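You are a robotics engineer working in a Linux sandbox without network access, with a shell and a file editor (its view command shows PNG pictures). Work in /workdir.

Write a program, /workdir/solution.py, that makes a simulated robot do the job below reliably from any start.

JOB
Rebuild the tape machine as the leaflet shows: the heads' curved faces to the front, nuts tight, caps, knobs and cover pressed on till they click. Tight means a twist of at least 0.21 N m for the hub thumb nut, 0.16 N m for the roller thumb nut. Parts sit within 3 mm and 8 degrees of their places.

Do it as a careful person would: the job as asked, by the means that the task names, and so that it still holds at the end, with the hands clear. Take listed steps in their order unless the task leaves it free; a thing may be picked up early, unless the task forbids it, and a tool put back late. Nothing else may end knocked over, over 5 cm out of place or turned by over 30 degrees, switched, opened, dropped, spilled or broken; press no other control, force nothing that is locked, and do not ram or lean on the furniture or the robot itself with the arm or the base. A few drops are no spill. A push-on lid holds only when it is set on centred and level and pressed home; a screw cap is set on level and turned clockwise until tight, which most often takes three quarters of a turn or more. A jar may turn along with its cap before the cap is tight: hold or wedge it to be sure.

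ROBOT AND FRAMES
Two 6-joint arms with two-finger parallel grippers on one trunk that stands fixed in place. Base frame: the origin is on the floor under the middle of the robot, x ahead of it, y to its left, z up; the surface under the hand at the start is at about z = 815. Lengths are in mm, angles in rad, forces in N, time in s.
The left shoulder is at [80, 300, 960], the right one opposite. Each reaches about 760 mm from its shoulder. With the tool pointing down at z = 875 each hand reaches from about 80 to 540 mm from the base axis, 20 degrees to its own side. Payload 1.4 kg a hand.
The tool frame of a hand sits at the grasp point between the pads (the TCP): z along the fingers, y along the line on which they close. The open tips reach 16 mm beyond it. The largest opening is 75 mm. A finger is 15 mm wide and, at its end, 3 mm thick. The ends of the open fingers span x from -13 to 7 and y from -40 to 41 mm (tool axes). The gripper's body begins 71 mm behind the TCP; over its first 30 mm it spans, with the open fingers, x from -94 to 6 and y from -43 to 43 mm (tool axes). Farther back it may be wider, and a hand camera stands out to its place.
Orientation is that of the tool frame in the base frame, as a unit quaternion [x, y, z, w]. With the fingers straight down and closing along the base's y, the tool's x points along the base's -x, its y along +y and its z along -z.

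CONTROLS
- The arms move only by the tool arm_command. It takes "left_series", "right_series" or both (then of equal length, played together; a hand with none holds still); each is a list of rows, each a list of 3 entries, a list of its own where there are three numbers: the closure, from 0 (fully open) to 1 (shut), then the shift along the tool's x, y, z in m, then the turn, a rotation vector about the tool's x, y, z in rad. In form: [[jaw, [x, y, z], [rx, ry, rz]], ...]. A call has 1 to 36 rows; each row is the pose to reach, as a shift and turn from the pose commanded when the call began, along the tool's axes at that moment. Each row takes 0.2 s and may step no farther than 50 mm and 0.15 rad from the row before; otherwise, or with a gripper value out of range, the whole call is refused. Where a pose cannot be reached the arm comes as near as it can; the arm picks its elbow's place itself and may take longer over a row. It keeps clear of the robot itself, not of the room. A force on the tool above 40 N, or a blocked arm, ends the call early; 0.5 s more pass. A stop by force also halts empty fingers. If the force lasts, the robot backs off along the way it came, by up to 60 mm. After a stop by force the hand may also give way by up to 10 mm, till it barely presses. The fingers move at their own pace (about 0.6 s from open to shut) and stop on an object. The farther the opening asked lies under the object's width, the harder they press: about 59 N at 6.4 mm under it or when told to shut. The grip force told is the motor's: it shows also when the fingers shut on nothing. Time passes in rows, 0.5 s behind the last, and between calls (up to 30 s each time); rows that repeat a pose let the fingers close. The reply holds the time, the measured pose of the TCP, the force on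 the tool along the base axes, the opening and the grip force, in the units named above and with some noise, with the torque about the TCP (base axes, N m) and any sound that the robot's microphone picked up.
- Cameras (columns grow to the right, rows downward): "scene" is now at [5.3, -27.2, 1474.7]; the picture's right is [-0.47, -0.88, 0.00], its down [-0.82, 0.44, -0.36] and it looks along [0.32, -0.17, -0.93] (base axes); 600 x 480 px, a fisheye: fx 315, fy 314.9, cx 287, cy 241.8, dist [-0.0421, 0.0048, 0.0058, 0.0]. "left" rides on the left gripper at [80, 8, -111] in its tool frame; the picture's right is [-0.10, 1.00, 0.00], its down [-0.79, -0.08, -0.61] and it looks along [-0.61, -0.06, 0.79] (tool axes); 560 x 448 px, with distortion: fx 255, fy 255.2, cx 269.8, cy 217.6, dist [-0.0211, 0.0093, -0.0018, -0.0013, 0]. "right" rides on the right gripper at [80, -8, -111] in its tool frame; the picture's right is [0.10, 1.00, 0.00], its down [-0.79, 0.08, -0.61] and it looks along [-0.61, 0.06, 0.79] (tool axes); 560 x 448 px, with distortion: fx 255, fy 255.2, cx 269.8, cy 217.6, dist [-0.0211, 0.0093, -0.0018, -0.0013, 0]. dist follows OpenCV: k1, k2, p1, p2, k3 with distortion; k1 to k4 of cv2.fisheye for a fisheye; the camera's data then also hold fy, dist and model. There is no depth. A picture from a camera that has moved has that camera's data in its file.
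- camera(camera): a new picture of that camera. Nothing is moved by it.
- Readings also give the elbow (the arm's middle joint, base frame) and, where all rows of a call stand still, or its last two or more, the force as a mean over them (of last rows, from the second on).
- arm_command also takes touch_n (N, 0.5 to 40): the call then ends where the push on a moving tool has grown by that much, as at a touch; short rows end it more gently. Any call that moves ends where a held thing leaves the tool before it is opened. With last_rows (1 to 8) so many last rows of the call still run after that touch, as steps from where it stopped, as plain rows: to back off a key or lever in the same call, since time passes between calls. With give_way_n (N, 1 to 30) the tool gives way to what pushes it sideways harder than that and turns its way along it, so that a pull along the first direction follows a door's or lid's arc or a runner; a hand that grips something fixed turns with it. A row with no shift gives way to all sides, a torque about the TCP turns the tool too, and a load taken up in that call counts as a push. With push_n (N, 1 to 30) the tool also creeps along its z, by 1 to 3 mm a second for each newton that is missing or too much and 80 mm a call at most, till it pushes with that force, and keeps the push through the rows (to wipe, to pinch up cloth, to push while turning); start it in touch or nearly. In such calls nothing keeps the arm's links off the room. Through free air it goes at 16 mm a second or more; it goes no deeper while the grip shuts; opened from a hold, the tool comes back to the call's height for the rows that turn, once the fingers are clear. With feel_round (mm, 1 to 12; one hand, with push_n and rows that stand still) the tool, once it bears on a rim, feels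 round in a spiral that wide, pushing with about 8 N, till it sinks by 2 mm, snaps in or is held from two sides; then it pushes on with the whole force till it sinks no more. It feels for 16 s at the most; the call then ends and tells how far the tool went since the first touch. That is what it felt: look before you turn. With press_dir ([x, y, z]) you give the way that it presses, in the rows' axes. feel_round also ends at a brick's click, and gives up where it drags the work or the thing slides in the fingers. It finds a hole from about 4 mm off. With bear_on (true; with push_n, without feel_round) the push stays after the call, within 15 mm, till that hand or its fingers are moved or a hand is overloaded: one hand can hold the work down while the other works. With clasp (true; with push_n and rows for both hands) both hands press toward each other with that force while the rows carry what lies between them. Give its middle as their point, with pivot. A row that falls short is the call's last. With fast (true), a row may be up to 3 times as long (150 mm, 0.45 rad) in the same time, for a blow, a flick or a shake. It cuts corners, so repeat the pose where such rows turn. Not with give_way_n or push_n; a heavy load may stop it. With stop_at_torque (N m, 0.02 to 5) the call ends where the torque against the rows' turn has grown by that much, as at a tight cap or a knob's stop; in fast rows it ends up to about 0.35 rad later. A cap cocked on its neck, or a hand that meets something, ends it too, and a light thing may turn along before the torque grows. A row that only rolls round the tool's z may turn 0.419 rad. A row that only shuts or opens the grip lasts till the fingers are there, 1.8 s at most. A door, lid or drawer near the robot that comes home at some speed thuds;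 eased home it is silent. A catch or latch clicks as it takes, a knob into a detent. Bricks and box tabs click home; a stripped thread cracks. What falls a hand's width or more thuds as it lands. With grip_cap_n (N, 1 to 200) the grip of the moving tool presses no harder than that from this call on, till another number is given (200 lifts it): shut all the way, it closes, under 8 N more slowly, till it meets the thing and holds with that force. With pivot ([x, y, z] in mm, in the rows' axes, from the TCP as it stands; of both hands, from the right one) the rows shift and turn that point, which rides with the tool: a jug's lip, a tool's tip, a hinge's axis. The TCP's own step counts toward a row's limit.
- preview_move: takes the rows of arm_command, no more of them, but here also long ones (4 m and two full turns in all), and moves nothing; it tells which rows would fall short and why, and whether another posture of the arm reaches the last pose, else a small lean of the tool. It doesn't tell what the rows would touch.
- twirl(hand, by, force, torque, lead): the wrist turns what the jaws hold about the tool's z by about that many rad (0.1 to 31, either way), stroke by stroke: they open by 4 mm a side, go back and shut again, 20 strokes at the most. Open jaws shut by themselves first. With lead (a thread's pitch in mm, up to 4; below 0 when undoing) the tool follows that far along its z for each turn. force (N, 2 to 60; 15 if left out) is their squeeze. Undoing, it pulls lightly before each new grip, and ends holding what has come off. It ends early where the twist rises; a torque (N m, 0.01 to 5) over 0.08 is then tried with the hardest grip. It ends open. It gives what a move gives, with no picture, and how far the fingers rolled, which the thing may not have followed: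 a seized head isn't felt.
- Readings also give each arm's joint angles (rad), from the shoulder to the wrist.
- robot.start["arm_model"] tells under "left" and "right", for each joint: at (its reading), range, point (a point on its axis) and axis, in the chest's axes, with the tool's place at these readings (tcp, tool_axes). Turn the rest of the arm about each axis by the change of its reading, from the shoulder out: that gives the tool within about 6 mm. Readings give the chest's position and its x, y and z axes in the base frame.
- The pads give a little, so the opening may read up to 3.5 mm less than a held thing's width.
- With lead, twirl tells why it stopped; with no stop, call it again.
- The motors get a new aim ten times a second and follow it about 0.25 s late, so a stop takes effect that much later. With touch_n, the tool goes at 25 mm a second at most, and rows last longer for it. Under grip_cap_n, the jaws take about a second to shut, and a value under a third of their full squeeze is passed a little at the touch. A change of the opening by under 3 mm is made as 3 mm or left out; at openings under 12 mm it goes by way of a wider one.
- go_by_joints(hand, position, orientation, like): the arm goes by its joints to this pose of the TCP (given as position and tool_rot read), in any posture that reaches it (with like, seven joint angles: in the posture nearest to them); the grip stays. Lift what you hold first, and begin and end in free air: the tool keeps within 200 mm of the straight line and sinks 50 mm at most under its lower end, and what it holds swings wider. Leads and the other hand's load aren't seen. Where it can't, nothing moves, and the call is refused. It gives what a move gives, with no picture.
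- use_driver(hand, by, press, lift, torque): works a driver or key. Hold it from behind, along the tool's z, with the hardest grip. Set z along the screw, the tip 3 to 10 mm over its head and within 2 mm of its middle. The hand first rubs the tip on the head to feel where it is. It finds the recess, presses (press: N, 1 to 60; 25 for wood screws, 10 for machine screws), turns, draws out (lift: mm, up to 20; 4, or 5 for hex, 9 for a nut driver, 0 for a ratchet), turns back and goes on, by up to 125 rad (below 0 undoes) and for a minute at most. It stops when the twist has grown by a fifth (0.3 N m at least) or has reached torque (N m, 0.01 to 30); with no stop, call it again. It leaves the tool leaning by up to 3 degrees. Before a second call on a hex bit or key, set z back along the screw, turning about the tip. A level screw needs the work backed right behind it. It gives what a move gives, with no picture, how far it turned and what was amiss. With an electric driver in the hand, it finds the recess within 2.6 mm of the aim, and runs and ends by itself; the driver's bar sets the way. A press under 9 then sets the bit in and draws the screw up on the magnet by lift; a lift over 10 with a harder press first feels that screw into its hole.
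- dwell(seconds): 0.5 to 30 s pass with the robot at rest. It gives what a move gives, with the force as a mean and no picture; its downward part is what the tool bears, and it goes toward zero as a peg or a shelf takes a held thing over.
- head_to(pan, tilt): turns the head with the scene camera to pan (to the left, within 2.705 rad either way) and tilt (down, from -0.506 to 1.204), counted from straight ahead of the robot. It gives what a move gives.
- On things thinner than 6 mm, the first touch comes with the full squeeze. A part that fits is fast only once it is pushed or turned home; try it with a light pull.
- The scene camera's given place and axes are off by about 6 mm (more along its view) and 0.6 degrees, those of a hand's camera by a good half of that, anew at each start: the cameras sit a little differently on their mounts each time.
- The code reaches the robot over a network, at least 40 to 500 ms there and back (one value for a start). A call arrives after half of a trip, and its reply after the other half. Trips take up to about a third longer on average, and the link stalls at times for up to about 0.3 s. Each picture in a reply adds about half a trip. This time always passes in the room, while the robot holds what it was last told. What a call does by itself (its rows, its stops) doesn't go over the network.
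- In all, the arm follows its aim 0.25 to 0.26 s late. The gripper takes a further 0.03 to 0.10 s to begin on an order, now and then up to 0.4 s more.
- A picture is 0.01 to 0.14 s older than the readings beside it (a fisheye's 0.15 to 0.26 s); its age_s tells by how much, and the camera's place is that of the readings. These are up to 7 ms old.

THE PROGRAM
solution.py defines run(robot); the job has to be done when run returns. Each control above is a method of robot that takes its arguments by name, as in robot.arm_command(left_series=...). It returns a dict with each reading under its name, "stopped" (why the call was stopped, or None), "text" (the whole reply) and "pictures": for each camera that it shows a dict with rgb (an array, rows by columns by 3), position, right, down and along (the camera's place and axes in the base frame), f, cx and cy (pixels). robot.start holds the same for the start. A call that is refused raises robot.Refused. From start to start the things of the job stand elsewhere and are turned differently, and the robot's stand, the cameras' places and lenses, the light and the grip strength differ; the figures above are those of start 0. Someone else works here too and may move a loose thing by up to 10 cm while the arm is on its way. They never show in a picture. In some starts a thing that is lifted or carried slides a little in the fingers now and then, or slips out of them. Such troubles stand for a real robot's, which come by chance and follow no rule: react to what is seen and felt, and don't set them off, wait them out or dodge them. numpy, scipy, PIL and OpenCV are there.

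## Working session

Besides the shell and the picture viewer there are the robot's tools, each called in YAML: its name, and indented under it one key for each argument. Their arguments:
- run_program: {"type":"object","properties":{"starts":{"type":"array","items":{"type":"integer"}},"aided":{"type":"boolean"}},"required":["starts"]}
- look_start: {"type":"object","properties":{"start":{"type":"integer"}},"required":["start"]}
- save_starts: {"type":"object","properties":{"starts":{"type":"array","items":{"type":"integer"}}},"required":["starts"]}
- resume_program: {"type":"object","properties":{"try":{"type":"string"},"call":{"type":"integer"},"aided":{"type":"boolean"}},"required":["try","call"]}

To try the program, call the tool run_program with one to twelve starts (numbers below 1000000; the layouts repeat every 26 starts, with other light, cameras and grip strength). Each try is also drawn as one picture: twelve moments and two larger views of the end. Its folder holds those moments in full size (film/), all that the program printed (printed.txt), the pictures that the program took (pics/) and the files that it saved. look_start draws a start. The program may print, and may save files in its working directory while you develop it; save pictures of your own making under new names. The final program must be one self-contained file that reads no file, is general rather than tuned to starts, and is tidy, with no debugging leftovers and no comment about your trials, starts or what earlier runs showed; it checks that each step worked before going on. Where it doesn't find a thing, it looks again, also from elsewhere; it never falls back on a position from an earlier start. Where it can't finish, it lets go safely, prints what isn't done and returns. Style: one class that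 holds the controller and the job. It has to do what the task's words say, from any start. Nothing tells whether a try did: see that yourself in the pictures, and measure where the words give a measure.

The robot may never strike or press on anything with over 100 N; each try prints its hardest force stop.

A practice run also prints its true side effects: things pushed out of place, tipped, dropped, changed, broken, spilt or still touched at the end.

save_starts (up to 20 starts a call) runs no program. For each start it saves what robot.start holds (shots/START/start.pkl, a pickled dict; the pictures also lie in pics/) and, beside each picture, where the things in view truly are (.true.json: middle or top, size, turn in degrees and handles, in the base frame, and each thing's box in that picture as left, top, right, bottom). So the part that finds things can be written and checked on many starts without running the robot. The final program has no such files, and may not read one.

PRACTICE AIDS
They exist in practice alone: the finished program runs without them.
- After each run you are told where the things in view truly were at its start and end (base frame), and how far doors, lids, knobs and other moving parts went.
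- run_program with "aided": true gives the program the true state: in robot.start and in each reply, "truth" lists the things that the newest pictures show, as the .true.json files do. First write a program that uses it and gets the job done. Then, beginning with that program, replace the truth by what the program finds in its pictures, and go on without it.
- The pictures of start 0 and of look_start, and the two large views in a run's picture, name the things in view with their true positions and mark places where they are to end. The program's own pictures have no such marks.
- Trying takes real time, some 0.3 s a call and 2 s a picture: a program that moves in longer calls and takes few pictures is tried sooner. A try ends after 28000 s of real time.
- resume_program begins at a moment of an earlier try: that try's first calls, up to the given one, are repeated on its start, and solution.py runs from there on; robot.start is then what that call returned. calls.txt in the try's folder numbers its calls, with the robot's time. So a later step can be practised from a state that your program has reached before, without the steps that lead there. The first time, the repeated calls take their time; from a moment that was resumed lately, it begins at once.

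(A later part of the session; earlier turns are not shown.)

```bash
cd /workdir/dev/src; cat 60_plan.py 80_job.py
```

```text
    # ------------------------------------------------------------------------------------------------------ planning

    def solids(self, without=None, fixed=True):
        return self.fixtures * fixed + [solid for part in self.parts if part is not without and part.in_hand is None
                                        for solid in part_solids(part.kind, part.pose)]

    def solids_at_turn(self, part):
        """The solids as they will stand when the leaflet comes to a part."""
        names = list(SEATS)
        turn = names.index(part.kind.name)
        return (self.fixtures + [solid for name in names[:turn] for seat in SEATS[name] for solid in part_solids(KINDS[name], pose(seat))]
                + [solid for other in self.parts if other is not part and other.in_hand is None and names.index(other.kind.name) >= turn
                   for solid in part_solids(other.kind, other.pose)])

    def reaches(self, places):
        """How far places are from each arm's foot, on the level."""
        return np.array([np.linalg.norm((places - carried(arm.base, arm.foot[None]))[:, :2], axis=1) for arm in self.arms.values()])

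    def walls(self):
        return [solid for solid in self.fixtures if solid[7] > TABLE + 30 and solid[4] > 100]

    @staticmethod
    def clearance(arm, angles, opening, solids, load=None, most=12.0):
        """How near the arm, the hand and points that it carries come to any solid.  Fingertips may go nearer to tops."""
        tools = true_tool(arm, angles)
        fingers = FINGER_POINTS[:, :3] + vectors(0, np.multiply.outer(opening, FINGER_POINTS[:, 3] / 2), 0)
        points = carried(tools, fingers) + np.outer(FINGER_POINTS[:, 2] > -1, 3 * UP)
        if load is not None:
            points = np.concatenate([points, carried(tools, load) + 3 * UP], -2)
        joints = carried(arm.base, arm_frames(arm, angles)[1])
        links = np.einsum("lj,njk->nlk", [[0, 1, 0, 0], [0, .6, .4, 0], [0, .3, .7, 0], [0, 0, 1, 0], [0, 0, 0, 1]], joints)
        gaps = distances(np.concatenate([carried(tools, HAND_BALLS[:, :3]), links], -2), solids, most + 45)
        return np.min([distances(points, solids, most).min(-1), (gaps - np.r_[HAND_BALLS[:, 3], [45] * 5]).min(-1),
                       body_room(arm, angles) - 1], 0)

    def rate(self, arm, tools, outs, openings, solids, limits=np.inf):
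        """The cost of having the tool at poses and of leaving them by the ways out; endless where it is over the limits."""
        angles, away = angles_for(arm, tools), angles_for(arm, pose(outs) @ tools)
        room = np.minimum(joint_room(arm, angles), joint_room(arm, away))
        costs = (np.maximum(0.3 - room, 0) / 0.13) ** 2 + 2 * (1 + tools[:, 2, 2]) + 0.15 * angles[:, 5] ** 2
        open_ = np.flatnonzero((room > 0.03) & (costs < limits))
        gaps, openings = np.zeros(len(tools)), np.broadcast_to(openings, len(tools))
        gaps[open_] = 12
        for share in (0.0, 1.0, 0.3, 0.6):
            if len(open_):
                way = angles[open_] + share * (away - angles)[open_]
                gaps[open_] = np.minimum(gaps[open_], self.clearance(arm, way, openings[open_], solids))
                open_ = open_[gaps[open_] > LEAST_GAP]
        return np.where(gaps > LEAST_GAP, costs + (np.maximum(7 - gaps, 0) / 2.2) ** 2, np.inf)

    def picks(self, kind, frame, solids, most=1e3, styles=STYLES):
        """The best grips on a standing part, one for each hand and way of holding it."""
        heading, pitch = (a.ravel() for a in np.meshgrid(HEADINGS, PITCHES))
        sides = np.round(heading / (np.pi / 2), 2) % 4 * bool(kind.box)
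        middle, best = frame[:3, 3] + kind.height / 2 * UP, {}
        for style in styles:
            limit = min([pick.cost + RELAY_COST for pick in best.values()] + [most])
            if style.cost > limit - 3:
                break
            tools, outs, widths, firm = holds(kind, heading, pitch, style)
            openings = widths + style.spare + 3 * (sides % 1 > 0)
            extra = np.where(firm & (openings <= FULL_OPENING), style.cost + 3 * (sides % 1 > 0), np.inf)
            tools_there, outs = frame @ tools, outs @ frame[:3, :3].T
            for arm in self.arms.values():
                blind = ~unblocked(middle, (tools_there @ arm.mount)[:, :3, 3] + outs, self.walls())
                costs = self.rate(arm, tools_there, outs, openings, solids, limit - extra) + extra + 2 * blind
                for i in np.flatnonzero(costs < limit):
                    key = (arm.hand, sides[i], pitch[i], style.lean, style.shift, style.shallow)
                    if key not in best or costs[i] < best[key].cost:
                        best[key] = Record(arm=arm, cost=costs[i], hold=tools[i], out=outs[i], width=widths[i], blind=blind[i],
                                           opening=openings[i], shift=style.shift, weak=style.shallow or abs(style.shift) == 1,
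                                           square=sides[i] % 1 == 0 and style.lean == 0)
        return sorted(best.values(), key=lambda pick: pick.cost)

    def best_put(self, arm, hold, width, frames, rise, solids, extra=0.0):
        """Of a part's possible poses, the one that a hand with this hold sets it in best."""
        costs = self.rate(arm, frames @ hold, np.tile(rise * UP, (len(frames), 1)), width + 6, solids) + extra
        return Record(cost=costs.min(), frame=frames[np.argmin(costs)])

    def best_seating(self, arm, hold, width, kind, seat, solids):
        if kind is not kind.upright:
            return Record(cost=0 if abs((inverse(kind.attitude) @ hold)[2, 1]) < 0.1 else np.inf)
        yaws = {"head cover": [0, np.pi]}.get(kind.name, [0] if kind.box else HEADINGS)
        grazing = (max(0.0, pitch_of(hold) - 0.4) / 0.16) ** 2
        return self.best_put(arm, hold, width, seat @ pose(axes=about(2, yaws)), entry_height(seat) + 8, solids, grazing)

    def direct_move(self, picks, kind, seat, solids):
        """The cheapest of the grips that let a part be seated as it is held."""
        best = Record(cost=np.inf, pick=None, direct=True)
        for pick in picks:
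            if pick.square and pick.cost < best.cost:
                cost = pick.cost + 9 * pick.weak + self.best_seating(pick.arm, pick.hold, pick.width, kind, seat, solids).cost
                if cost < best.cost:
                    best = Record(cost=cost, pick=pick, direct=True)
        return best

    def free_spots(self, radius, solids, near, panel=True, count=12):
        """The best places on the table, and on the panel, to stand something of a radius on."""
        spots = np.vstack([plan_grid((-240, -440), (160, 441), 20, TABLE).reshape(-1, 3)]
                          + [plan_grid((-100, -170), (105, 171), 10, 0.0).reshape(-1, 3)] * panel)
        room = distances(spots + 2.5 * UP, [solid for solid in solids if solid[7] > 2 or TABLE < solid[7] < 0], 70)
        room = np.minimum(room, np.where(spots[:, 2] == 0, (DECK_HALF - (0, 12) - np.abs(spots[:, :2])).min(1) + 12,
                                         distances(spots + 5 * UP, self.fixtures[:1], 200) - 30)) - min(radius, 30)
        unseen = self.spots[self.sharpness < 0.25]
        room[~self.on_table(spots, 80) | (spots[:, 2] < 0) & (cKDTree(unseen).query(spots)[0] < 40 + radius)] = 0
        reaches = self.reaches(spots)
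        costs = (np.maximum((reaches.max(0) if panel else reaches.min(0)) - 440, 0) / 40 + np.maximum(30 - room, 0) / 6
                 + (spots[:, 2] < 0) + np.linalg.norm(spots - near, axis=1) / 300)
        chosen = []
        for i in np.argsort(costs):
            if room[i] > 12 and len(chosen) < count and all(np.linalg.norm(spots[i] - other) > 280 / count ** 0.5 for other in chosen):
                chosen.append(spots[i])
        return np.reshape(chosen, (-1, 3))

    def waiting_places(self, part, seat, panel=True, raker=None):
        """Poses from which a part is easily taken to its seat, or by a given hand as a rake, and what that costs."""
        kind, solids = part.kind, self.solids(without=part)
        spots = self.free_spots((kind.box or [kind.radius])[0] + 3, solids, seat[:3, 3], panel, 70 if raker else 12)
        frames = pose(spots[:, None], about(2, HEADINGS[::2 if raker else 6] if kind.box else [0.0])).reshape(-1, 4, 4)
        hulls, low = carried(frames, part_hull(kind)), frames[:, 2, 3] < 0
        gaps = [distances(hulls + 2.5 * UP, [solid for solid in solids if solid[7] > level + 2]).min(1) for level in (TABLE, 0)]
        frames = frames[np.where(low, gaps[0] > 8, (gaps[1] > 8) & (np.abs(hulls[..., :2]) < DECK_HALF - (0, 13)).all((1, 2)))]
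        if not len(frames):
            raise Trouble(f"there is no room to stand the {kind.name}")
        if raker:
            plain = np.min([self.rake_costs(raker, frames, solids, pitch) for pitch in (0.0, 0.4)], (0, 2))
            far = 40 + self.reaches(frames[:, :3, 3])[HANDS.index(raker.hand)] / 10
            return frames, np.min([self.rake_costs(raker, frames, solids).min(1), 12 + plain, far], 0)
        onward = []
        for frame in frames:
            picks = self.picks(kind, frame, solids, styles=STYLES[:1])
            onward.append(min(self.direct_move(picks, kind, seat, solids).cost, 14 + picks[0].cost if picks else 30) + 0.5 * (frame[2, 3] < 0))
        turns = pose(axes=about(2, (0, 0.26, -0.26) if kind.box else HEADINGS[::2]))
        return (frames[:, None] @ turns).reshape(-1, 4, 4), np.repeat(onward, len(turns))

    def relay_move(self, part, picks, seat, **options):
        """The cheapest of the grips that let a part be stood in a waiting place."""
        best, solids = Record(cost=np.inf, pick=None, direct=False), self.solids(without=part)
        frames, onward = self.waiting_places(part, seat, **options)
        for pick in picks[:20]:
            if pick.cost + onward.min() < best.cost:
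                put = self.best_put(pick.arm, pick.hold, pick.width, frames, part.kind.height + 10, solids, onward)
                if pick.cost + put.cost < best.cost:
                    best = Record(cost=pick.cost + put.cost, pick=pick, direct=False, frame=put.frame)
        return best

    def plan_move(self, part, seat):
        """The grip for a part's next move: to its seat, or to a place from which it can be taken there better."""
        solids = self.solids(without=part)
        picks = self.picks(part.kind, part.pose, solids)
        plan, detour = self.direct_move(picks, part.kind, seat, solids), RELAY_COST * (1 + part.moves)
        if picks and picks[0].cost + detour + 2 < plan.cost:
            relay = self.relay_move(part, picks, seat)
            if relay.cost + detour < plan.cost:
                return relay
        return plan

    @staticmethod
    def climb(arm, path, height, gaps_at):
        """Lengthen a path of joint angles till the tool is at a height, each step as clear of things as can be."""
        for _ in range(50):
            tool = true_tool(arm, path[-1])
            if tool[2, 3] >= height:
                break
            trials = angles_for(arm, pose(CLIMB_STEPS[:, :3]) @ tool @ from_twist(CLIMB_STEPS * (0, 0, 0, 1, 1, 1)))
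            scores = (CLIMB_STEPS[:, 2] - 25 * np.abs(CLIMB_STEPS[:, 3:]).sum(1)
                      - 100 * np.maximum(0.1 - joint_room(arm, trials), 0))
            if np.argmax(scores) or gaps_at(trials[:1])[0] < 10:
                scores += 2 * np.minimum(gaps_at(trials), 10)
            path.append(trials[np.argmax(scores)])

    def travel(self, arm, goal):
        """Take the tool to a pose through free air.  It comes from above, which leaves the joints the same lag each time."""
        solids, opening, load = self.solids(), max(arm.jaw, arm.opening), self.load_points(arm)

        def gaps_at(angles):
            return self.clearance(arm, np.asarray(angles), opening, solids, load, 22)

        up, down, best = [arm_angles(arm, arm.aim)], [angles_for(arm, goal)], (-np.inf, None)
        self.climb(arm, down, goal[2, 3] + 12, gaps_at)
        for height in (-10, 50, 80, 105, 130, 160, 200, 250):
            for way in (up, down):
                self.climb(arm, way, height, gaps_at)
            crossing = np.linspace(up[-1], down[-1], 40)
            places, gaps = true_tool(arm, crossing)[:, :3, 3], gaps_at(crossing)
            wanted = np.min([np.minimum(gaps[end] - 1 + 0.2 * np.linalg.norm((places - places[end])[:, :2], axis=1), 20)
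                             for end in (0, -1)], 0)
            score = min((gaps - wanted).min(), 0) + 100 * min(gaps.min() - min(gaps[0], gaps[-1], 3), 0)
            if score > best[0]:
                best = (score, np.vstack([up, crossing, down[::-1]]))
            if score == 0:
                break
        path = best[1]
        gaps = gaps_at(path)
        if gaps.min() < min(gaps[0], gaps[-1], 1.5) - 1.5:
            raise Trouble("there is no free way for the hand")
        arm.offset, arm.fell_short = np.eye(4), False
        self.follow(arm, path, np.clip(2.2 * gaps, 10, 45))
        if arm.fell_short or np.linalg.norm((arm.aim - arm.reading)[:3, 3]) > 12:
            arm.aim = arm.told = arm.reading
            self.move_straight(arm, goal, 12)

    def use(self, arm):
        self.working = arm
        for other in self.arms.values():
            if other is not arm:
                self.park(other)

    def park(self, arm):
        goal = self.parking_angles(arm)
        if np.abs(arm.angles - goal).max() > 0.1:
            self.travel(arm, true_tool(arm, goal))

    # -------------------------------------------------------------------------------------------------------- the job

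    def get_ready(self):
        """Find the machine and the parts, and let each arm learn its errors from pictures of the deck."""
        for arm in self.arms.values():
            self.follow(arm, np.linspace(arm.angles, self.parking_angles(arm), 25)[1:])
        self.find_deck()
        self.survey_with_head()
        for arm in self.arms.values():
            self.use(arm)
            foot = carried(arm.base, arm.foot[None])[0] * (1, 1, 0)
            distance, bearing = np.linalg.norm(foot), np.arctan2(-foot[1], -foot[0])
            for out, height, turn, pitch in ((480, 150, 0, 0.3), (440, 120, -0.7, 0.1), (400, 120, 0.7, -0.1)):
                place = foot * (1 - min(out, distance + (out - 480) * 0.75) / distance) + height * UP
                tools = pose(place, tool_axes(bearing + turn * arm.side, pitch + np.arange(10) * 0.06))
                self.travel(arm, tools[np.argmax(joint_room(arm, angles_for(arm, tools)) > 0.03)])
                self.observe(self.look(arm))
            if len(arm.sightings) < 2:
                raise Trouble(f"the {arm.hand} hand's camera does not see the deck")

    def choose(self, kind, seats):
        """The part and the seat to go on with.  Where no such part is known, look for one."""
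        if not self.loose_parts(kind):
            self.take_stock(kind)

        def cost(part, seat):
            if part.seat is not None:
                return -np.inf if part.seat is seat else np.inf
            side = seat[1, 3] - np.mean([other[1, 3] for other in seats])
            return (-side * part.pose[1, 3] / 100 + 100 * part.moves - 300 * min(part.sharpness, 0.3)
                    + 150 * (self.working.side * carried(self.deck, part.pose[None, :3, 3])[0, 1] < 0))

        return min(((part, seat) for part in self.loose_parts(kind) for seat in seats), key=lambda pair: cost(*pair))

    def advance(self, part, seat):
        """Take a part one move nearer to being fitted."""
        kind, off = part.kind, (part.pose - seat)[:3, 3]
        on_post = part.seat is seat and np.hypot(*off[:2]) < 1.5 and off[2] < (2.8 if kind is COVER else entry_height(seat) - 1)
        if on_post and kind.fit == "screw":
            part.seated = self.tighten(part)
            return
        if on_post and kind.fit == "click" and part.failures < 3:
            part.failures += 1
            part.seated = self.press_home(part)
            return
        if part.in_hand is not None:
            self.stow(next(arm for arm in self.arms.values() if arm.load is part))
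            return
        if kind.upright in self.lost and self.sought(part) and part.looks < 2:
            part.looks += 1
            self.observe(self.look_at(part))
            return
        plan = self.plan_move(part, seat)
        say('==',kind.name,kind.attitude[2,:3].round().astype(int) if kind is not kind.upright else '',self.robot.t,len(self.robot.log),part.pose[:2,3].round(),plan.direct,plan.pick and (plan.pick.arm.hand,round(plan.pick.cost,1),round(plan.cost,1),'pitch',pitch_of(plan.pick.hold).round(1),'blind'*bool(plan.pick.blind))) #DBG
        if plan.pick is None:
            part.moves += 1
            self.observe(self.look_at(part))
            if part.seat is None:
                part.handy, part.failures = False, 0
                self.clear_awkward_parts()
            raise Trouble(f"no hand could take hold of the {kind.name}")
        if not self.approach(part, plan.pick):
            say('  changed',part.kind.name,part.pose[:2,3].round()) #DBG
            return
        self.pick_up(part, plan.pick)
        arm = plan.pick.arm
        if not plan.direct:
            self.put_down(arm, plan.frame)
        elif kind is not kind.upright:
            part.kind, part.in_hand, part.votes, part.looks = kind.upright, part.in_hand @ kind.attitude, {}, 0
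            self.stow(arm)
        elif arm.opening < arm.width - 4 and not part.moves:
            self.stow(arm)
        else:
            self.set_on_post(arm, seat)
            part.failures = 0
            part.seated = self.sits_home(arm, part) and (kind.fit == "loose" or kind.fit == "click" and self.clicked)

    def free_hand(self, arm, keep, **options):
        """Stand a part that is still held in a safe place, unless it is of the kind to keep, and let go of anything else."""
        part = arm.load
        self.send(arm, arm.aim[None], may_stop=True)
        if part and arm.opening < 5:
            arm.load = None
            self.forget(part, part.pose, self.tool(arm))
        elif part and part.kind is not keep:
            for seat in pose(SEATS[part.kind.name]):
                above = (self.held_pose(arm) - seat)[:3, 3]
                if np.hypot(*above[:2]) < 15 and above[2] < entry_height(seat) + 5:
                    self.move_straight(arm, raised(self.relaxed(arm), entry_height(seat) + 20 - above[2]), 12)
            self.stow(arm, **options)
        elif not part and arm.jaw == 0 and arm.opening > 5:
            self.set_jaw(arm, arm.opening + 9, wait=False)
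            self.move_straight(arm, raised(self.aimed(arm), 25), 15)

    def recover(self, trouble, keep=None, **options):
        """Get ready to go on after a mishap."""
        if trouble:
            print(f"Trying again: {trouble}.")
        for arm in self.arms.values():
            for _ in range(3):
                with suppress(Trouble):
                    self.free_hand(arm, keep, **options)
                    break

    def fit_all(self, kind, seats):
        """Fit the parts of one kind, trying again after each mishap."""
        for _ in range(20 * len(seats)):
            part, seat = self.choose(kind, seats)
            try:
                self.advance(part, seat)
            except Trouble as trouble:
                say('  TROUBLE',self.robot.t,trouble) #DBG
                self.recover(trouble)
            if part.seated:
                seats = [other for other in seats if other is not seat]
            if not seats:
                return
        raise Trouble(f"a {kind.name} could not be fitted")

    def do_step(self, name, places, height):
        """One step of the leaflet.  Before the cover is given up as a rake, all that is left is looked over once more."""
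        if KINDS[name] is COVER:
            self.survey_with_head()
            self.clear_awkward_parts()
        self.fit_all(KINDS[name], [pose((*place, height)) for place in places])

    def run(self):
        steps = list(LEAFLET_STEPS)
        try:
            self.get_ready()
            self.clear_awkward_parts()
            while steps:
                self.do_step(*steps[0])
                steps.pop(0)
            print("The tape machine is rebuilt.")
        except Trouble as trouble:
            print(f"Stopped: {trouble}.  Not done: {', '.join(name for name, _, _ in steps)}.")
        for arm in self.arms.values():
            with suppress(Trouble):
                self.park(arm)


def run(robot):
    TapeMachineJob(robot).run()
```

```bash
cd /workdir/dev; cat src/75_rake.py; cat ec.py e8.py e10.py build.py harness.py lib.py
```

```text
    # ------------------------------------------------------------------------------------------------- awkward parts
    # Some parts stand where no hand can grip them: far behind the deck, or in the gap before it.  They are pushed into
    # the open with the head cover, held by one end, before anything is fitted.

    def awkwardness(self, kind, places):
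        """How far places on the table are from the open ground beside the deck, where a hand has room and reach."""
        behind_tabs = (places[:, 0] > DECK_HALF[0]) * np.clip((150 - np.abs(places[:, 1])) / 15, 0, 1)
        return (np.maximum(DECK_HALF[1] + 75 - np.abs(places[:, 1]), 0) + 2 * np.maximum(self.reaches(places).min(0) - 630, 0)
                + np.maximum(220 - carried(self.deck, places)[:, 0], 0) + 6 * behind_tabs * np.maximum(146 + kind.radius - places[:, 0], 0))

    def rake_holds(self):
        """Each hand with each hold that it could have on the rake, and what a push is worth after getting that hold."""
        options = [(arm, inverse(arm.load.in_hand), 1.0) for arm in self.arms.values() if arm.load]
        return options + [(arm, rake_hold(pitch), 0.7 if arm.load else 0.6 if pitch == RAKE_PITCHES[0] else 0.45)
                          for arm in self.arms.values() for pitch in RAKE_PITCHES]

    def best_push(self, part):
        """The straight push with the head cover that helps a part most, or None."""
        kind, cover, best = part.kind, self.loose_parts(COVER)[0], Record(score=0.0, arm=None)
        solids = [solid for solid in self.solids(without=part) if solid not in part_solids(cover.kind, cover.pose)]
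        stances, costs = rake_stances(kind)
        lengths = np.arange(0, 301, 15.0)
        for turn in about(2, HEADINGS):
            way = turn[:, 0]
            places = part.pose[:3, 3] + np.outer(lengths, way)
            gaps = distances(places + 2 * UP, [solid for solid in solids if solid[7] > TABLE], 60) - (kind.box or [kind.radius])[0]
            free = (gaps > min(gaps[0], 6) - 1.5) & self.on_table(places, 25)
            gains = self.awkwardness(kind, places[:1]) - self.awkwardness(kind, places) - 0.2 * lengths
            gains = gains[:np.argmin(np.r_[True, free[1:], False])]
            for arm, hold, worth in self.rake_holds():
                load = carried(inverse(hold), part_hull(COVER))
                starts = pose(places[0] - way * (kind.radius + RAKE_LEAD), turn) @ stances @ hold
                alive, least = np.flatnonzero(worth * gains.max() / (1 + 0.12 * costs) > best.score), np.full(len(starts), 7.0)
                for i, move in [(0, height * UP) for height in (0, 30, 60)] + [(i, way * (lengths[i] + RAKE_LEAD)) for i in range(1, len(gains))]:
                    angles = angles_for(arm, pose(move) @ starts[alive])
                    angles, alive = (a[joint_room(arm, angles) > 0.02] for a in (angles, alive))
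                    if len(alive):
                        near = solids + part_solids(kind, part.pose) * (i == 0)
                        least[alive] = np.minimum(least[alive], self.clearance(arm, angles, RAKE_WIDTH, near, load, 7))
                        alive = alive[least[alive] > 1]
                    if not len(alive):
                        break
                    scores = worth * (gains[i] - 8) / (1 + 0.12 * costs[alive] + 0.03 * (7 - least[alive]) ** 2)
                    if scores.max() > best.score:
                        j = alive[np.argmax(scores)]
                        best = Record(score=scores.max(), arm=arm, hold=hold, ready=worth == 1, way=way, length=min(lengths[i], 135),
                                      frame=starts[j] @ inverse(hold), gap=least[j])
        return best if best.arm else None

    def rake_costs(self, arm, frames, solids, pitch=RAKE_PITCHES[0]):
        """What it costs a hand to take the cover, lying at each of some poses, by the one end and by the other."""
        tools = (frames[:, None] @ pose(axes=about(2, [0, np.pi])) @ rake_hold(pitch)).reshape(-1, 4, 4)
        return self.rate(arm, tools, np.tile(35 * UP, (len(tools), 1)), RAKE_WIDTH + 14, solids).reshape(-1, 2)

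    def take_rake(self, arm):
        """Make one move toward having the head cover in a hand, held by its end."""
        cover = self.loose_parts(COVER)[0]
        if cover.in_hand is not None:
            self.stow(next(other for other in self.arms.values() if other.load), raker=arm)
            return
        if cover.kind is not COVER:
            self.advance(cover, pose(SEATS[COVER.name][0]))
            return
        costs = self.rake_costs(arm, cover.pose[None], self.solids(without=cover))[0]
        say('== rake',arm.hand,self.robot.t,len(self.robot.log),cover.pose[:3,3].round(),costs.min()) #DBG
        if costs.min() > 9 + 4 * cover.moves:
            self.set_aside(cover, raker=arm)
            return
        cover.pose = cover.pose @ pose(axes=about(2, np.pi * np.argmin(costs)))
        pick = Record(arm=arm, hold=rake_hold(RAKE_PITCHES[0]), out=35 * UP, width=RAKE_WIDTH, opening=RAKE_WIDTH + 14,
                      blind=False, shift=0, square=True)
        if self.approach(cover, pick):
            self.pick_up(cover, pick)

    def push_part(self, part, push):
        """Let the rake down behind a part, push that along the table, and look where it has got to."""
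        arm, cover, planned = push.arm, push.arm.load, part.pose
        self.use(arm)
        self.travel(arm, raised(push.frame @ push.hold, 35))
        view = self.look(arm)
        self.check_hold(view)
        self.observe(view)
        start = pose((part.pose - planned)[:3, 3]) @ push.frame @ inverse(cover.in_hand)
        if part not in self.parts or np.linalg.norm((start - push.frame @ push.hold)[:3, 3]) > 4 + push.gap:
            return
        self.settle(arm, raised(start, 30), 1.5)
        self.shift(arm, start, 10)
        if self.distance_to(arm, start) > 4:
            self.shift(arm, start, 10)
        say('  lowered',(start-self.tool(arm))[:3,3],arm.force) #DBG
        lowered = self.distance_to(arm, start) < 7
        for length in np.linspace(0, push.length + RAKE_LEAD, 2 + int(push.length / 40)) if lowered else ():
            self.shift(arm, pose(push.way * length) @ start, 10)
            part.pose = pose(push.way * max(length - RAKE_LEAD, 0)) @ planned
            say('  pushed',length,(pose(push.way*length)@start-self.tool(arm))[:3,3],arm.force) #DBG
            if self.distance_to(arm, pose(push.way * length) @ start) > 10:
                break
        self.move_straight(arm, pose(12 * UP - 5 * lowered * push.way) @ self.relaxed(arm), 10, wait=False)
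        part.sharpness = 0.0
        view = self.look_at(part, arm)
        self.measure_held(view, cover)
        self.observe(view)
        say('  now',part in self.parts,part.kind.name,part.pose[:2,3].round(),self.check(part)) #DBG
        if not lowered:
            raise Trouble(f"the head cover did not come down behind the {part.kind.name}")
        if np.linalg.norm((part.pose - planned)[:3, 3]) > 25:
            part.failures = 0

    def set_aside(self, part, **options):
        """Move a part to a waiting place."""
        picks = self.picks(part.kind, part.pose, self.solids(without=part))
        plan = self.relay_move(part, picks, pose(SEATS[part.kind.name][0]), **options)
        say('== aside',part.kind.name,self.robot.t,len(self.robot.log),part.pose[:2,3].round(),plan.pick and (plan.pick.arm.hand,round(plan.pick.cost,1),round(plan.cost,1),plan.frame[:3,3])) #DBG
        if plan.pick is None:
            raise Trouble(f"no hand can take hold of the {part.kind.name}")
        if self.approach(part, plan.pick):
            self.pick_up(part, plan.pick)
            self.put_down(plan.pick.arm, plan.frame)

    def bring_out(self, part):
        """Make one move toward having an awkward part in the open."""
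        holder = next((arm for arm in self.arms.values() if arm.load), None)
        if part.sharpness < 0.6:
            self.observe(self.look_at(part))
            part.sharpness = max(part.sharpness, 0.6)
            return
        if not holder and part.failures < 2 and self.picks(part.kind, part.pose, self.solids(without=part), 14):
            self.set_aside(part, panel=False)
            return
        if self.wanted(COVER) and not self.loose_parts(COVER):
            self.take_stock(COVER)
        push = part.kind.upright is not COVER and self.loose_parts(COVER) and self.best_push(part)
        say('== push',part.kind.name,self.robot.t,len(self.robot.log),part.pose[:2,3].round(),push and (push.arm.hand,pitch_of(push.hold).round(2),push.ready,push.way[:2],push.length,round(push.score),push.gap.round(1),push.frame[:3,1].round(2))) #DBG
        if push and push.ready:
            self.push_part(part, push)
        elif push and push.arm is holder:
            self.regrip(holder, -1, pitch_of(push.hold) + QUARTER)
        elif push:
            self.take_rake(push.arm)
        else:
            part.failures += 1
            neighbours = [other for other in self.loose_parts(*KINDS.values()) if other is not part and other.handy
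                          and other.in_hand is None and np.linalg.norm((other.pose - part.pose)[:3, 3]) < 130]
            if neighbours and part.failures > 1:
                if holder:
                    self.stow(holder, panel=False)
                self.set_aside(min(neighbours, key=lambda other: np.linalg.norm((other.pose - part.pose)[:3, 3])), panel=False)

    def clear_awkward_parts(self):
        """Bring every part that no hand could take well at its turn into the open."""
        for _ in range(60):
            parts = [part for kind in KINDS.values() for part in self.loose_parts(kind)[:self.wanted(kind)]
                     if not part.handy and part.in_hand is None and part.seat is None and part.failures < 5]
            for part in parts:
                part.handy = bool(self.picks(part.kind, part.pose, self.solids_at_turn(part), HANDY_COST))
            part = min((part for part in parts if not part.handy), key=lambda part: part.failures, default=None)
            try:
                if part:
                    self.bring_out(part)
                elif any(len(self.loose_parts(kind)) < self.wanted(kind) for kind in KINDS.values()):
                    self.take_stock(*KINDS.values())
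                else:
                    break
            except Trouble as trouble:
                say('  TROUBLE',self.robot.t,trouble) #DBG
                if not part:
                    break
                part.failures += 1
                self.recover(trouble, keep=COVER)
        self.recover(None, panel=False)
def check(J,part):
    t=truth_of(J,J.robot,part.kind.name,(part.pose if part.seat is None else part.seat)[:3,3]); return '' if t is None else f'T{t[0].round()} {t[2]}'
TapeMachineJob.check=check
def report(J):
    n,d,T=J.layout; out=[]; used=set()
    for name,x,y,yaw in T:
        if name not in KINDS: continue
        c=np.array([x,y])-d; e,j=min((np.linalg.norm(p.pose[:2,3]-c),j) for j,p in enumerate(J.parts)); p=J.parts[j]
        if e>25: out.append(f"MISS {name}{c.astype(int)}"); continue
        used.add(j)
        if p.kind.name!=name: out.append(f"{name}->{p.kind.name}")
        elif e>12: out.append(f"off {name} {e:.0f}")
    return '; '.join(out+[f'EXTRA {p.kind.name}{p.pose[:2,3].astype(int)}' for j,p in enumerate(J.parts) if j not in used])
def set_layout(J,robot):
    T=robot.start['truth']
    n=max(LAYOUTS,key=lambda n:sum(any(t['name']==u[0] and abs(t['centre'][0]-u[1])+abs(t['centre'][1]-u[2])<4 for u in LAYOUTS[n][1]) for t in T))
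    d,T=LAYOUTS[n]; d=np.array((d[0]-1,d[1]-3)); J.true_deck=np.r_[d,815.]; J.layout=(n,d,T)
def experiment(robot):
    global print,LIMIT
    real=print; print=lambda *a:None; LIMIT=2600
    J=TapeMachineJob(robot); set_layout(J,robot); J.get_ready(); J.clear_awkward_parts(); dump(J,'ready'); say('READY',robot.t,J.layout[0],report(J)); bad=[]
    for name,places,height in LEAFLET_STEPS:
        if any(places==b or name=='head cover' and abs(b[0][0]+43)<1 for b in bad): continue
        try: J.do_step(name,places,height)
        except Exception as e:
            say('FAILED',name,e if isinstance(e,Trouble) else traceback.format_exc()); real('FAILED',name,str(e)[:60]); bad.append(places)
            with suppress(Exception): J.recover(None)
    for a in J.arms.values(): J.park(a)
    J.look_with_head(np.arctan2(*J.deck[1::-1,3]),1.0); say('END',robot.t)
def experiment(robot):
    global print,LIMIT
    real=print; print=lambda *a:None; LIMIT=1100
    J=TapeMachineJob(robot); set_layout(J,robot); J.get_ready(); say('READY',robot.t,J.layout[0],report(J))
    J.clear_awkward_parts(); dump(J,'ready'); left=[(p.kind.name,p.pose[:2,3].round().tolist()) for p in J.parts if not p.handy]
    for a in J.arms.values(): J.park(a)
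    J.look_with_head(np.arctan2(*J.deck[1::-1,3]),1.0); say('END',robot.t,left); real(left)
import sys,glob,os
d=os.path.dirname(os.path.abspath(__file__))
def source(): return ''.join(open(f).read() for f in sorted(glob.glob(d+'/src/*.py')))
if __name__=='__main__':
    s=source()
    if len(sys.argv)==1: s=''.join(l for l in s.splitlines(True) if '#DBG' not in l)
    if len(sys.argv)>1: s+=open(d+'/harness.py').read()+''.join(open(f).read() for f in sys.argv[1:])
    compile(s,'solution.py','exec'); open(d+'/../solution.py','w').write(s)

# ===== practice harness (not part of the final program) =====
import pickle, time, traceback
np.set_printoptions(precision=2, suppress=True, linewidth=200)
LIMIT=1900
class TimeUp(BaseException): pass
class Logged:
    def __init__(s, robot):
        s.r, s.start, s.Refused, s.log, s.t = robot, robot.start, robot.Refused, [], 0
        s.real={}; s.t0=time.time(); s.add('start', {}, robot.start)
    def add(s, n, k, r):
        r = dict(r); r['pictures'] = {c: {**p, 'rgb': None} for c, p in r.get('pictures', {}).items()}
        s.t = r.get('time', s.t); s.last = r
        s.log.append((n, k, r))
    def __getattr__(s, n):
        def f(**k):
            t=time.time(); r = getattr(s.r, n)(**k); s.real[n]=s.real.get(n,0)+time.time()-t; s.add(n, k, r)
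            if s.t>LIMIT: raise TimeUp()
            return r
        return f
    def save(s):
        pickle.dump(s.log, open('log.pkl', 'wb')); pickle.dump(_views, open('views.pkl', 'wb'))
_out = []; _views = {}
def _recorded(method):
    def f(J, *a, **k):
        v = method(J, *a, **k); arm = v.arm; v.call = len(J.robot.log) - 1
        _views[v.call] = dict({k: x for k, x in vars(v).items() if k not in ('image', 'hidden', 'arm', 'fit', 'tones')}, hand=arm and arm.hand,
            opening=arm and arm.opening, load=arm and arm.load and (arm.load.kind.name, arm.load.in_hand), deck=J.deck,
            parts=[(p.kind.name, p.pose.copy(), p.seated) for p in J.parts if p.in_hand is None and p.kind])
        return v
    return f
TapeMachineJob.look = _recorded(TapeMachineJob.look)
TapeMachineJob.look_with_head = _recorded(TapeMachineJob.look_with_head)
def dump(J,tag):
    plain=lambda r:{k:v for k,v in vars(r).items()}
    d={k:v for k,v in vars(J).items() if k in('fixtures','table','deck','spots','sharpness')}
    d['parts']=[{**plain(p),'kind':p.kind.name} for p in J.parts]
    d['arms']={h:{**plain(a),'load':None,'viewpoints':None,'last_view':{k:v for k,v in vars(a.last_view).items() if k in('focal','centre','fisheye','distortion','pose')}} for h,a in J.arms.items()}
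    pickle.dump(d,open(f'state_{tag}.pkl','wb'))
def say(*a):
    _out.append(' '.join(str(x) for x in a))
def run(robot):
    lg = Logged(robot)
    try:
        experiment(lg)
    except TimeUp: say('TIME UP'); print('time up')
    except Exception:
        say(traceback.format_exc()); print(traceback.format_exc()[-400:])
    finally:
        say('REAL',round(time.time()-lg.t0),{k:round(v) for k,v in lg.real.items()},'cpu',round(time.process_time()),'sim',lg.t); lg.save(); open('out.txt', 'w').write('\n'.join(_out) + '\n')
"""offline: the program's code, plus replay of logged runs"""
import build,pickle,glob,json,os
def say(*a): pass
exec(compile(build.source(),'src','exec'))
np.set_printoptions(precision=2,suppress=True,linewidth=200)
def save(n,rgb): cv2.imwrite(n,np.ascontiguousarray(np.clip(rgb,0,255).astype(np.uint8)[...,::-1]))
def load(run):
    d=f'/workdir/runs/{run}'; L=pickle.load(open(d+'/log.pkl','rb'))
    fs=sorted((f for f in glob.glob(d+'/pics/*.png') if not os.path.basename(f).startswith('000_')),key=lambda f:int(os.path.basename(f).split('_')[0])); i=0
    for n,k,r in L[1:]:
        for c,p in r['pictures'].items():
            p['file']=fs[i]; assert fs[i].endswith(c+'.png'); i+=1
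    return L
def rgb(p): return cv2.imread(p['file'])[...,::-1]
class Refused(Exception): pass
class Replay:
    Refused=Refused
    def __init__(s,run): s.L=load(run); s.start=s.L[0][2]; s.i=0; s.t=0; s.log=[]
    def __getattr__(s,n):
        def f(**k):
            s.i+=1
            if s.i>=len(s.L): raise EOFError
            m,kk,r=s.L[s.i]
            if m!=n: raise EOFError(f'diverged at {s.i}: {m} vs {n}')
            s.t=r.get('time',s.t); s.last=r
            return {**r,'pictures':{c:{**p,'rgb':rgb(p)} for c,p in r['pictures'].items()}}
        return f
def grid(ims,cols):
    H=max(i.shape[0] for i in ims);W=max(i.shape[1] for i in ims)
    M=np.zeros((-(-len(ims)//cols)*H,cols*W,3),np.uint8)
    for k,i in enumerate(ims): M[k//cols*H:k//cols*H+i.shape[0],k%cols*W:k%cols*W+i.shape[1]]=np.clip(i,0,255)
    return M
def cached(n):
    C=pickle.load(open(f'/workdir/dev/cache/{n}.pkl','rb'))
    C['views']=[Record(**{**w,'image':w['image'].astype(np.float32),'hidden':w['hidden'].astype(np.uint8)}) for w in C['views']]
    C['arms']={h:Record(**a) for h,a in C['arms'].items()}
    return Record(**C)
def crop(v,p,half_mm,size=200,rot=None):
    """crop round a 3D point"""
    c=project(v,np.array([p],float))[0]; dist=np.linalg.norm(v.pose[:3,3]-p); s=half_mm/dist*v.focal[0]/(size/2)
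    if rot is None: rot=not v.fisheye
    g=(np.arange(size)-size/2+.5)*s*(-1 if rot else 1)
    m=np.stack(np.broadcast_arrays(c[0]+g[None],c[1]+g[:,None]),-1).astype(np.float32)
    im=cv2.remap(v.image,m[...,0],m[...,1],cv2.INTER_CUBIC)
    return im,(lambda q:(project(v,q)-c)/s*(-1 if rot else 1)+size/2-.5)
def run_views(run):
    L=load(run); V={}
    for i,w in pickle.load(open(f'/workdir/runs/{run}/views.pkl','rb')).items():
        v=Record(**w); p,=L[i][2]['pictures'].values(); v.image=rgb(p).astype(np.float32); v.truth=L[i][2].get('truth'); v.arm=None
        v.hidden=outlines(v,[carried(v.tool,b) for b in gripper_bodies(v.opening)],3) if v.hand else np.zeros(v.image.shape[:2],np.uint8); V[i]=v
    return V
def overlay(v,kind,F,half=None,size=200,label='',more=()):
    im,f=crop(v,F[:3,3]+kind.height/2*UP,half or kind.radius*1.3+8,size); im=np.ascontiguousarray(np.clip(im,0,255).astype(np.uint8))
    for G,col in ((F,(255,0,255)),*((G,(0,255,0)) for G in more)):
        for p in f(carried(G,part_edges(kind,(inverse(G)@v.pose)[:3,3])[:,:3])): cv2.circle(im,(int(round(p[0])),int(round(p[1]))),0,col,1)
    cv2.putText(im,str(label),(2,11),0,.38,(255,255,0),1); return im
def state(run,tag='ready'):
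    d=pickle.load(open(f'/workdir/runs/{run}/state_{tag}.pkl','rb')); J=TapeMachineJob.__new__(TapeMachineJob); vars(J).update(d)
    J.parts=[Record(**{**p,'kind':KINDS[p['kind']]}) for p in J.parts]
    J.arms={h:Record(**{**a,'last_view':Record(**a['last_view'],image=np.zeros((448,560,3)),hidden=np.zeros((448,560),np.uint8))}) for h,a in J.arms.items()}; J.working=J.arms['left']; return J
def job_at(run,v,tag='ready'):
    J=state(run,tag); J.parts=[]
    for n,F,s in v.parts:
        p=new_part(KINDS[n],F); p.seated=s; p.sharpness=0.4; J.parts.append(p)
    J.blockers=lambda view:[s for s in J.fixtures if s[7]>TABLE]+[s for p in J.parts if p.pose[2,3]>TABLE+30 for s in part_solids(p.kind,p.pose)]
    return J
```

```bash
cd /workdir/dev; cat t71.py; cat t61.py; grep -n "def truth_of" -A14 aid.py | cut -c1-220; sed -n 270,282p src/40_models.py; ls ../runs/028_start73 ; ls ../runs/028_start73/pics | wc -l; cat t81.py
```

```text
from lib import *
import sys
run=sys.argv[1]; V=run_views(run); name=sys.argv[2]
for c in map(int,sys.argv[3:]):
    v=V[c]; J=job_at(run,v)
    print(c,v.hand,v.located,getattr(v,'doubt',np.zeros(1)).round(1),'before',[p.pose[:2,3].round() for p in J.parts if p.kind.name==name],'truth',[(np.array(t['centre'][:2])-v.deck[:2,3]).round() for t in (v.truth or []) if t['name']==name])
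    ok=read_colours(v,J.table,J.blockers(v))
    if not ok: print('  unreadable'); continue
    for ms in find_parts(v,J.spots):
        b=max(ms,key=lambda m:m.score); print('   ',b.kind.name,b.pose[:2,3].round(),round(b.score),round(b.shown),round(b.whole),round(J.fit_standing(v,None,b.pose,(3,3,1,.15),b.kind).share,2))
from lib import *
import sys
run=sys.argv[1]; V=run_views(run); ims=[]
for c in map(int,sys.argv[2:]):
    im=V[c].image[::-1,::-1].copy() if V[c].hand else V[c].image.copy(); im=np.ascontiguousarray(im.astype(np.uint8)); cv2.putText(im,str(c),(2,14),0,.5,(255,255,0),1); ims.append(im)
save('m.png',grid(ims,min(len(ims),3) if len(ims)!=4 else 2))
12:def truth_of(J,robot,name,near):
13-    c=[t for t in robot.last.get('truth',[]) if t['name']==name]
14-    if not c: return None
15-    t=min(c,key=lambda t:np.linalg.norm(t['centre']-J.true_deck-near))
16-    return (np.array(t['centre'])-J.true_deck-(0,0,KINDS[name].height/2)-near),t['yaw'],t['tilt']
17-def warm_up(J,a):
18-    f=carried(a.base,a.foot[None])[0]; az=np.arctan2(-f[1],-f[0]); dist=np.hypot(*f[:2])
19-    for (r,sw,z,pitch,turn) in [(min(dist,480),az,150,.3,0),(min(dist-30,440),az,120,.1,-.7*a.side),(min(dist-60,400),az,120,-0.1,.7*a.side)]:
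20-        p=np.r_[f[:2]+r*np.array([np.cos(sw),np.sin(sw)]),z]
21-        for k in range(10):
22-            q=angles_for(a,pose(p,tool_axes(sw+turn,pitch+k*.06)))
23-            if joint_room(a,q)>0.03: break
24-        J.move_joints(a,q); v=J.look(a); say(a.hand,v.fit and (v.fit.hits,v.fit.seen),len(a.finger_sightings))
25-def extra(r): return ' | '.join(l for l in r['text'].split('\n') if not any(l.startswith(p) for p in('time','left_','right_','chest','head pan','truth','left joints','right joints')))[:200]
    overhang, margin = front - np.where(low, points[..., 0], -np.inf).max(1), (left + right) / 2 - np.abs(aside)
    costs = (tilt / 0.3) ** 2 + (lean / 0.3) ** 2 + (overhang / 5) ** 2 + (np.maximum(17 - margin, 0) / 7) ** 2
    return (pose(vectors(-front, aside + (right - left) / 2, RAKE_GAP - lowest)) @ frames)[margin > 4], costs[margin > 4]


def entry_height(seat):
    """How far above its seat a part's foot comes clear of what it is set over."""
    if np.abs(seat[:2, 3] - (-40, 0)).max() < 1 and seat[2, 3] == 0:
        return 28.0
    return max(height for places, _, height in POSTS for place in places if np.hypot(*(seat[:2, 3] - place)) < 8) - seat[2, 3]


def top_level(touches):
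calls.txt
film
film.png
log.pkl
out.txt
pics
printed.txt
solution.py
state_ready.pkl
views.pkl
344
from lib import *
import sys
for d in sorted(glob.glob('../runs/0[12]*_start*')):
    run=os.path.basename(d)
    if not os.path.exists(d+'/log.pkl') or int(run[:3])<19: continue
    try: L=pickle.load(open(d+'/log.pkl','rb'))
    except Exception: continue
    for i,(n,k,r) in enumerate(L):
        if 'left the tool' in (r.get('stopped') or ''):
            h='left' if 'left_series' in k else 'right'
            odd={(t['name'],t.get('tilt'),t['centre'][2]) for _,_,q in L[i+1:i+14] for t in q.get('truth') or [] if t['name'] in KINDS and (t.get('tilt',0)>10 or t['centre'][2]<700)}
            print(run,i,r['time'],np.round(r[h+'_position']),r['stopped'][11:17],len(k[h+'_series']),sorted(odd)[:3])
```

```bash
cd /workdir/dev; cat src/30_cam.py
```

```text
# ----------------------------------------------------------------------------------------------------------- cameras

def pixels(view, points):
    """Where points given in the camera's own frame appear in its picture."""
    x, y, z = np.moveaxis(points, -1, 0)
    k = view.distortion
    if view.fisheye:
        radius = np.hypot(x, y) + 1e-9
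        angle = np.arctan2(radius, z)
        scale = angle * np.polyval([k[3], k[2], k[1], k[0], 1], angle ** 2) / radius
        return np.stack([x * scale, y * scale], -1) * view.focal + view.centre
    depth = np.maximum(z, np.hypot(x, y) / 3 + 1e-9)
    x, y = x / depth, y / depth
    r2 = x * x + y * y
    scale = 1 + r2 * (k[0] + r2 * (k[1] + r2 * k[4]))
    return np.stack([x * scale + 2 * k[2] * x * y + k[3] * (r2 + 2 * x * x),
                     y * scale + 2 * k[3] * x * y + k[2] * (r2 + 2 * y * y)], -1) * view.focal + view.centre


def project(view, points):
    return pixels(view, (points - view.pose[:3, 3]) @ view.pose[:3, :3])


def sample(image, spots):
    flat = spots.reshape(-1, 2).astype(np.float32)
    rows = np.resize(flat, (len(flat) // 512 + 1, 512, 2))
    values = cv2.remap(image, rows, None, cv2.INTER_LINEAR, borderMode=cv2.BORDER_CONSTANT)
    return values.reshape(-1, *image.shape[2:])[:len(flat)].reshape(spots.shape[:-1] + image.shape[2:])


def in_sight(view, points, hidden=None):
    spots = np.round(project(view, points)).astype(int)
    rows, columns = view.image.shape[:2]
    inside = (spots > 3).all(-1) & (spots < (columns - 4, rows - 4)).all(-1)
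    hidden = view.hidden if hidden is None else hidden
    return inside & (hidden[np.clip(spots[..., 1], 0, rows - 1), np.clip(spots[..., 0], 0, columns - 1)] == 0)


def outlines(view, bodies, margin=0):
    """A mask of what convex bodies, each given by its corners, cover in the picture."""
    mask = np.zeros(view.image.shape[:2], np.uint8)
    for corners in bodies:
        if ((corners - view.pose[:3, 3]) @ view.pose[:3, 2]).max() > 0:
            hull = cv2.convexHull(np.round(project(view, corners) * 8).astype(np.int32))
            cv2.fillConvexPoly(mask, hull, 1, shift=3)
    return cv2.dilate(mask, cv2.getStructuringElement(cv2.MORPH_ELLIPSE, (2 * margin + 1,) * 2))


def plan_grid(low, high, step, height):
    return vectors(np.arange(low[0], high[0], step)[:, None], np.arange(low[1], high[1], step)[None], height)


# ------------------------------------------------------------------------------------------------------ edge fitting
# An edge sample is a row of: place (3), direction along the edge (3), direction to its outer side (3), the weights of
# red, green and blue in what rises toward that side (3; all 0: any change of colour), and 1 for a thin dark line.

def edge_samples(places, along, outward, colour=(0, 0, 0), line=0):
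    columns = [np.broadcast_to(np.asarray(c, float), np.shape(places)) for c in (places, along, outward, colour)]
    return np.column_stack(columns + [np.full(len(places), line)])


def straight_edge(first, last, count, outward, colour=(0, 0, 0)):
    first, last = np.array(first, float), np.array(last, float)
    return edge_samples(first + np.outer((np.arange(count) + 0.5) / count, last - first), unit(last - first),
                        outward, colour)


def deck_edges(eye):
    """The edges of the deck that are seen from a place, sampled the more closely the nearer they are."""
    red, blue, grey, cool = (1, 0, 0), (0, 0, 1), np.array([0.3, 0.5, 0.2]), (-1, 0, 1)
    edges = [straight_edge((124.3, -182, 0), (124.3, 182, 0), 180, (-1, 0, 0), red),
             straight_edge((-124.7, -182, 0), (-124.7, 182, 0), 180, (1, 0, 0), red)]
    blocks = [(-40.1, 0, 16.93, 49.94, 0, 3.56, blue)]
    for side in (1, -1):
        blocks += [(59.9, side * 29.94, 17.24, 27.27, 0, 3.69, grey), (59.96, side * 29.94, 15.15, 25.2, 2.71, 2.71, -grey)]
        for y, near, far, count, sense, colour in ((187.52, 0, 1.44, 120, -1, blue), (199.64, 1.44, TABLE + 5, 60, 1, cool)):
            z = near if side * eye[1] < y else far
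            edges.append(straight_edge((-120, side * y, z), (120, side * y, z), count, (0, side * sense, 0), colour))
        ring = circle(120)
        edges.append(edge_samples(ring * 35.83 + (55, side * 115, 0), np.cross(ring, UP), ring, grey, 1))
    for x, y, deep, wide, foot, top, colour in blocks:
        for side in (1, -1):
            z = foot if side * (eye[0] - x) > deep else top
            edges.append(straight_edge((x + side * deep, y - wide + 2.5, z), (x + side * deep, y + wide - 2.5, z),
                                       int(wide / 0.8), (side, 0, 0), colour))
            z = foot if side * (eye[1] - y) > wide else top
            edges.append(straight_edge((x - deep + 2.5, y + side * wide, z), (x + deep - 2.5, y + side * wide, z),
                                       int(deep / 0.7), (0, side, 0), colour))
    edges = np.vstack(edges)
    return edges[np.arange(len(edges)) % np.clip(np.round(np.linalg.norm(edges[:, :3] - eye, axis=1) / 75), 1, 3) == 0]


def edges_in_picture(view, edges, frame):
    """The samples' pixels and outward normals, for edges given in a frame."""
    spots, ahead, outside = (project(view, carried(frame, edges[:, :3] + step))
                             for step in (0, 0.3 * edges[:, 3:6], 0.3 * edges[:, 6:9]))
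    normals = unit(ahead - spots)[:, ::-1] * (-1, 1)
    return spots, normals * np.where(((outside - spots) * normals).sum(1) < 0, -1, 1)[:, None]


def seek_edges(view, edges, spots, normals, reach):
    """Along each normal: how far off the edge lies, in pixels, and how strong it is."""
    steps = np.arange(-reach - 3, reach + 3.01, 0.5)
    lines = spots[:, None] + steps[:, None] * normals[:, None]
    across = (normals[:, ::-1] * (-1, 1))[:, None]
    profile = sum(sample(view.image, lines + k * across) for k in (-1, 0, 1)) / 3
    level = gaussian_filter1d(profile.mean(2), 5, axis=1) + 15
    slope = gaussian_filter1d(profile, 1.4, axis=1, order=1) * 6
    colour = edges[:, None, 9:12]
    response = np.where(colour.any(2), (slope * colour).sum(2), np.sqrt((slope ** 2).mean(2)))
    groove = gaussian_filter1d((profile * colour).sum(2), 1.6, axis=1, order=2) * 60
    response, steps = (np.where(edges[:, 12:] > 0, groove, response) / level)[:, 5:-5], steps[6:-6]
    before, here, after = response[:, :-2], response[:, 1:-1], response[:, 2:]
    peak = (here >= before) & (here > after)
    best = np.argmax(np.where(peak, np.minimum(here, 0.5) * np.exp(-(steps / reach) ** 2), -1), 1)
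    before, here, after, peak = (a[np.arange(len(best)), best] for a in (before, here, after, peak))
    return steps[best] + 0.25 * np.clip((before - after) / np.minimum(before - 2 * here + after, -1e-6), -1, 1), here * peak


def fit_edges(view, edges_for, frame_for, spread, start=None, hidden=None, reaches=(8, 5, 3, 2)):
    """Fit parameters, expected at 0 with a covariance of spread, so that a body's edges lie on those in the picture.

    frame_for gives the body's pose for parameters; edges_for gives its edges for the camera's place in its frame.
    """
    prior = np.linalg.inv(spread)
    values = np.zeros(len(prior)) if start is None else np.array(start, float)
    nudges = np.sqrt(np.diag(spread)) * 1e-3
    fit = Record(values=values, spread=spread, hits=0, seen=0, share=0.0, information=0 * prior)
    for reach in reaches:
        frame = frame_for(values)
        edges = edges_for((inverse(frame) @ view.pose)[:3, 3])
        edges = edges[in_sight(view, carried(frame, edges[:, :3]), hidden)]
        if len(edges) < 8:
            return fit
        spots, normals = edges_in_picture(view, edges, frame)
        offsets, strengths = seek_edges(view, edges, spots, normals, reach)
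        found = spots + offsets[:, None] * normals
        for _ in range(4):
            trials = values + np.vstack([0 * nudges, np.diag(nudges)])
            misses = ((found - project(view, carried(frame_for(trials), edges[:, :3]))) * normals).sum(-1)
            slopes = (misses[0] - misses[1:]) / nudges[:, None]
            weights = (strengths > 0.1) / (1 + (misses[0] / max(0.6, reach / 2 - 0.5)) ** 2) ** 2 / 0.6 ** 2
            information = (slopes * weights) @ slopes.T
            values = values + np.linalg.solve(information + prior, slopes @ (weights * misses[0]) - prior @ values)
    hits = int(((np.abs(misses[0]) < 1) & (strengths > 0.1)).sum())
    return Record(values=values, spread=np.linalg.inv(information + prior), hits=hits, seen=len(edges),
                  share=hits / len(edges), information=information)


def search_edges(view, edges, frame_for, spread):
    """A first guess for fit_edges when the body may be far from where it is expected."""
    edges = edges[(edges[:, 12] == 0) & in_sight(view, carried(frame_for(np.zeros(len(spread))), edges[:, :3]), 0 * view.hidden)]
    best = np.zeros((1, len(spread)))
    if len(edges) < 8:
        return best[0]
    edges = edges[::1 + len(edges) // 200]
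    normals = edges_in_picture(view, edges, frame_for(best[0]))[1]
    random = np.random.default_rng(0)
    for blur, scale, count, kept in ((4, 1.1, 4000, 30), (3, 0.4, 2500, 15), (2, 0.2, 1500, 5), (1.3, 0.08, 800, 1)):
        image = cv2.GaussianBlur(view.image, (0, 0), blur)
        gain = (view.hidden == 0)[..., None] * blur * 0.3 / (image.mean(2, keepdims=True) + 15)
        trials = best[random.integers(len(best), size=count)]
        trials = trials + scale * random.normal(size=trials.shape) @ np.linalg.cholesky(spread).T
        spots = project(view, carried(frame_for(trials), edges[:, :3]))
        right, down = ((sample((cv2.Sobel(image, -1, *order) * gain).astype(np.float32), spots) * edges[:, 9:12]).sum(2)
                       for order in ((1, 0), (0, 1)))
        match = right * normals[:, 0] + down * normals[:, 1] - 1.5 * np.abs(right * normals[:, 1] - down * normals[:, 0])
        best = trials[np.argsort(-np.clip(match, 0, 0.6).sum(1))[:kept]]
    return best[0]
```

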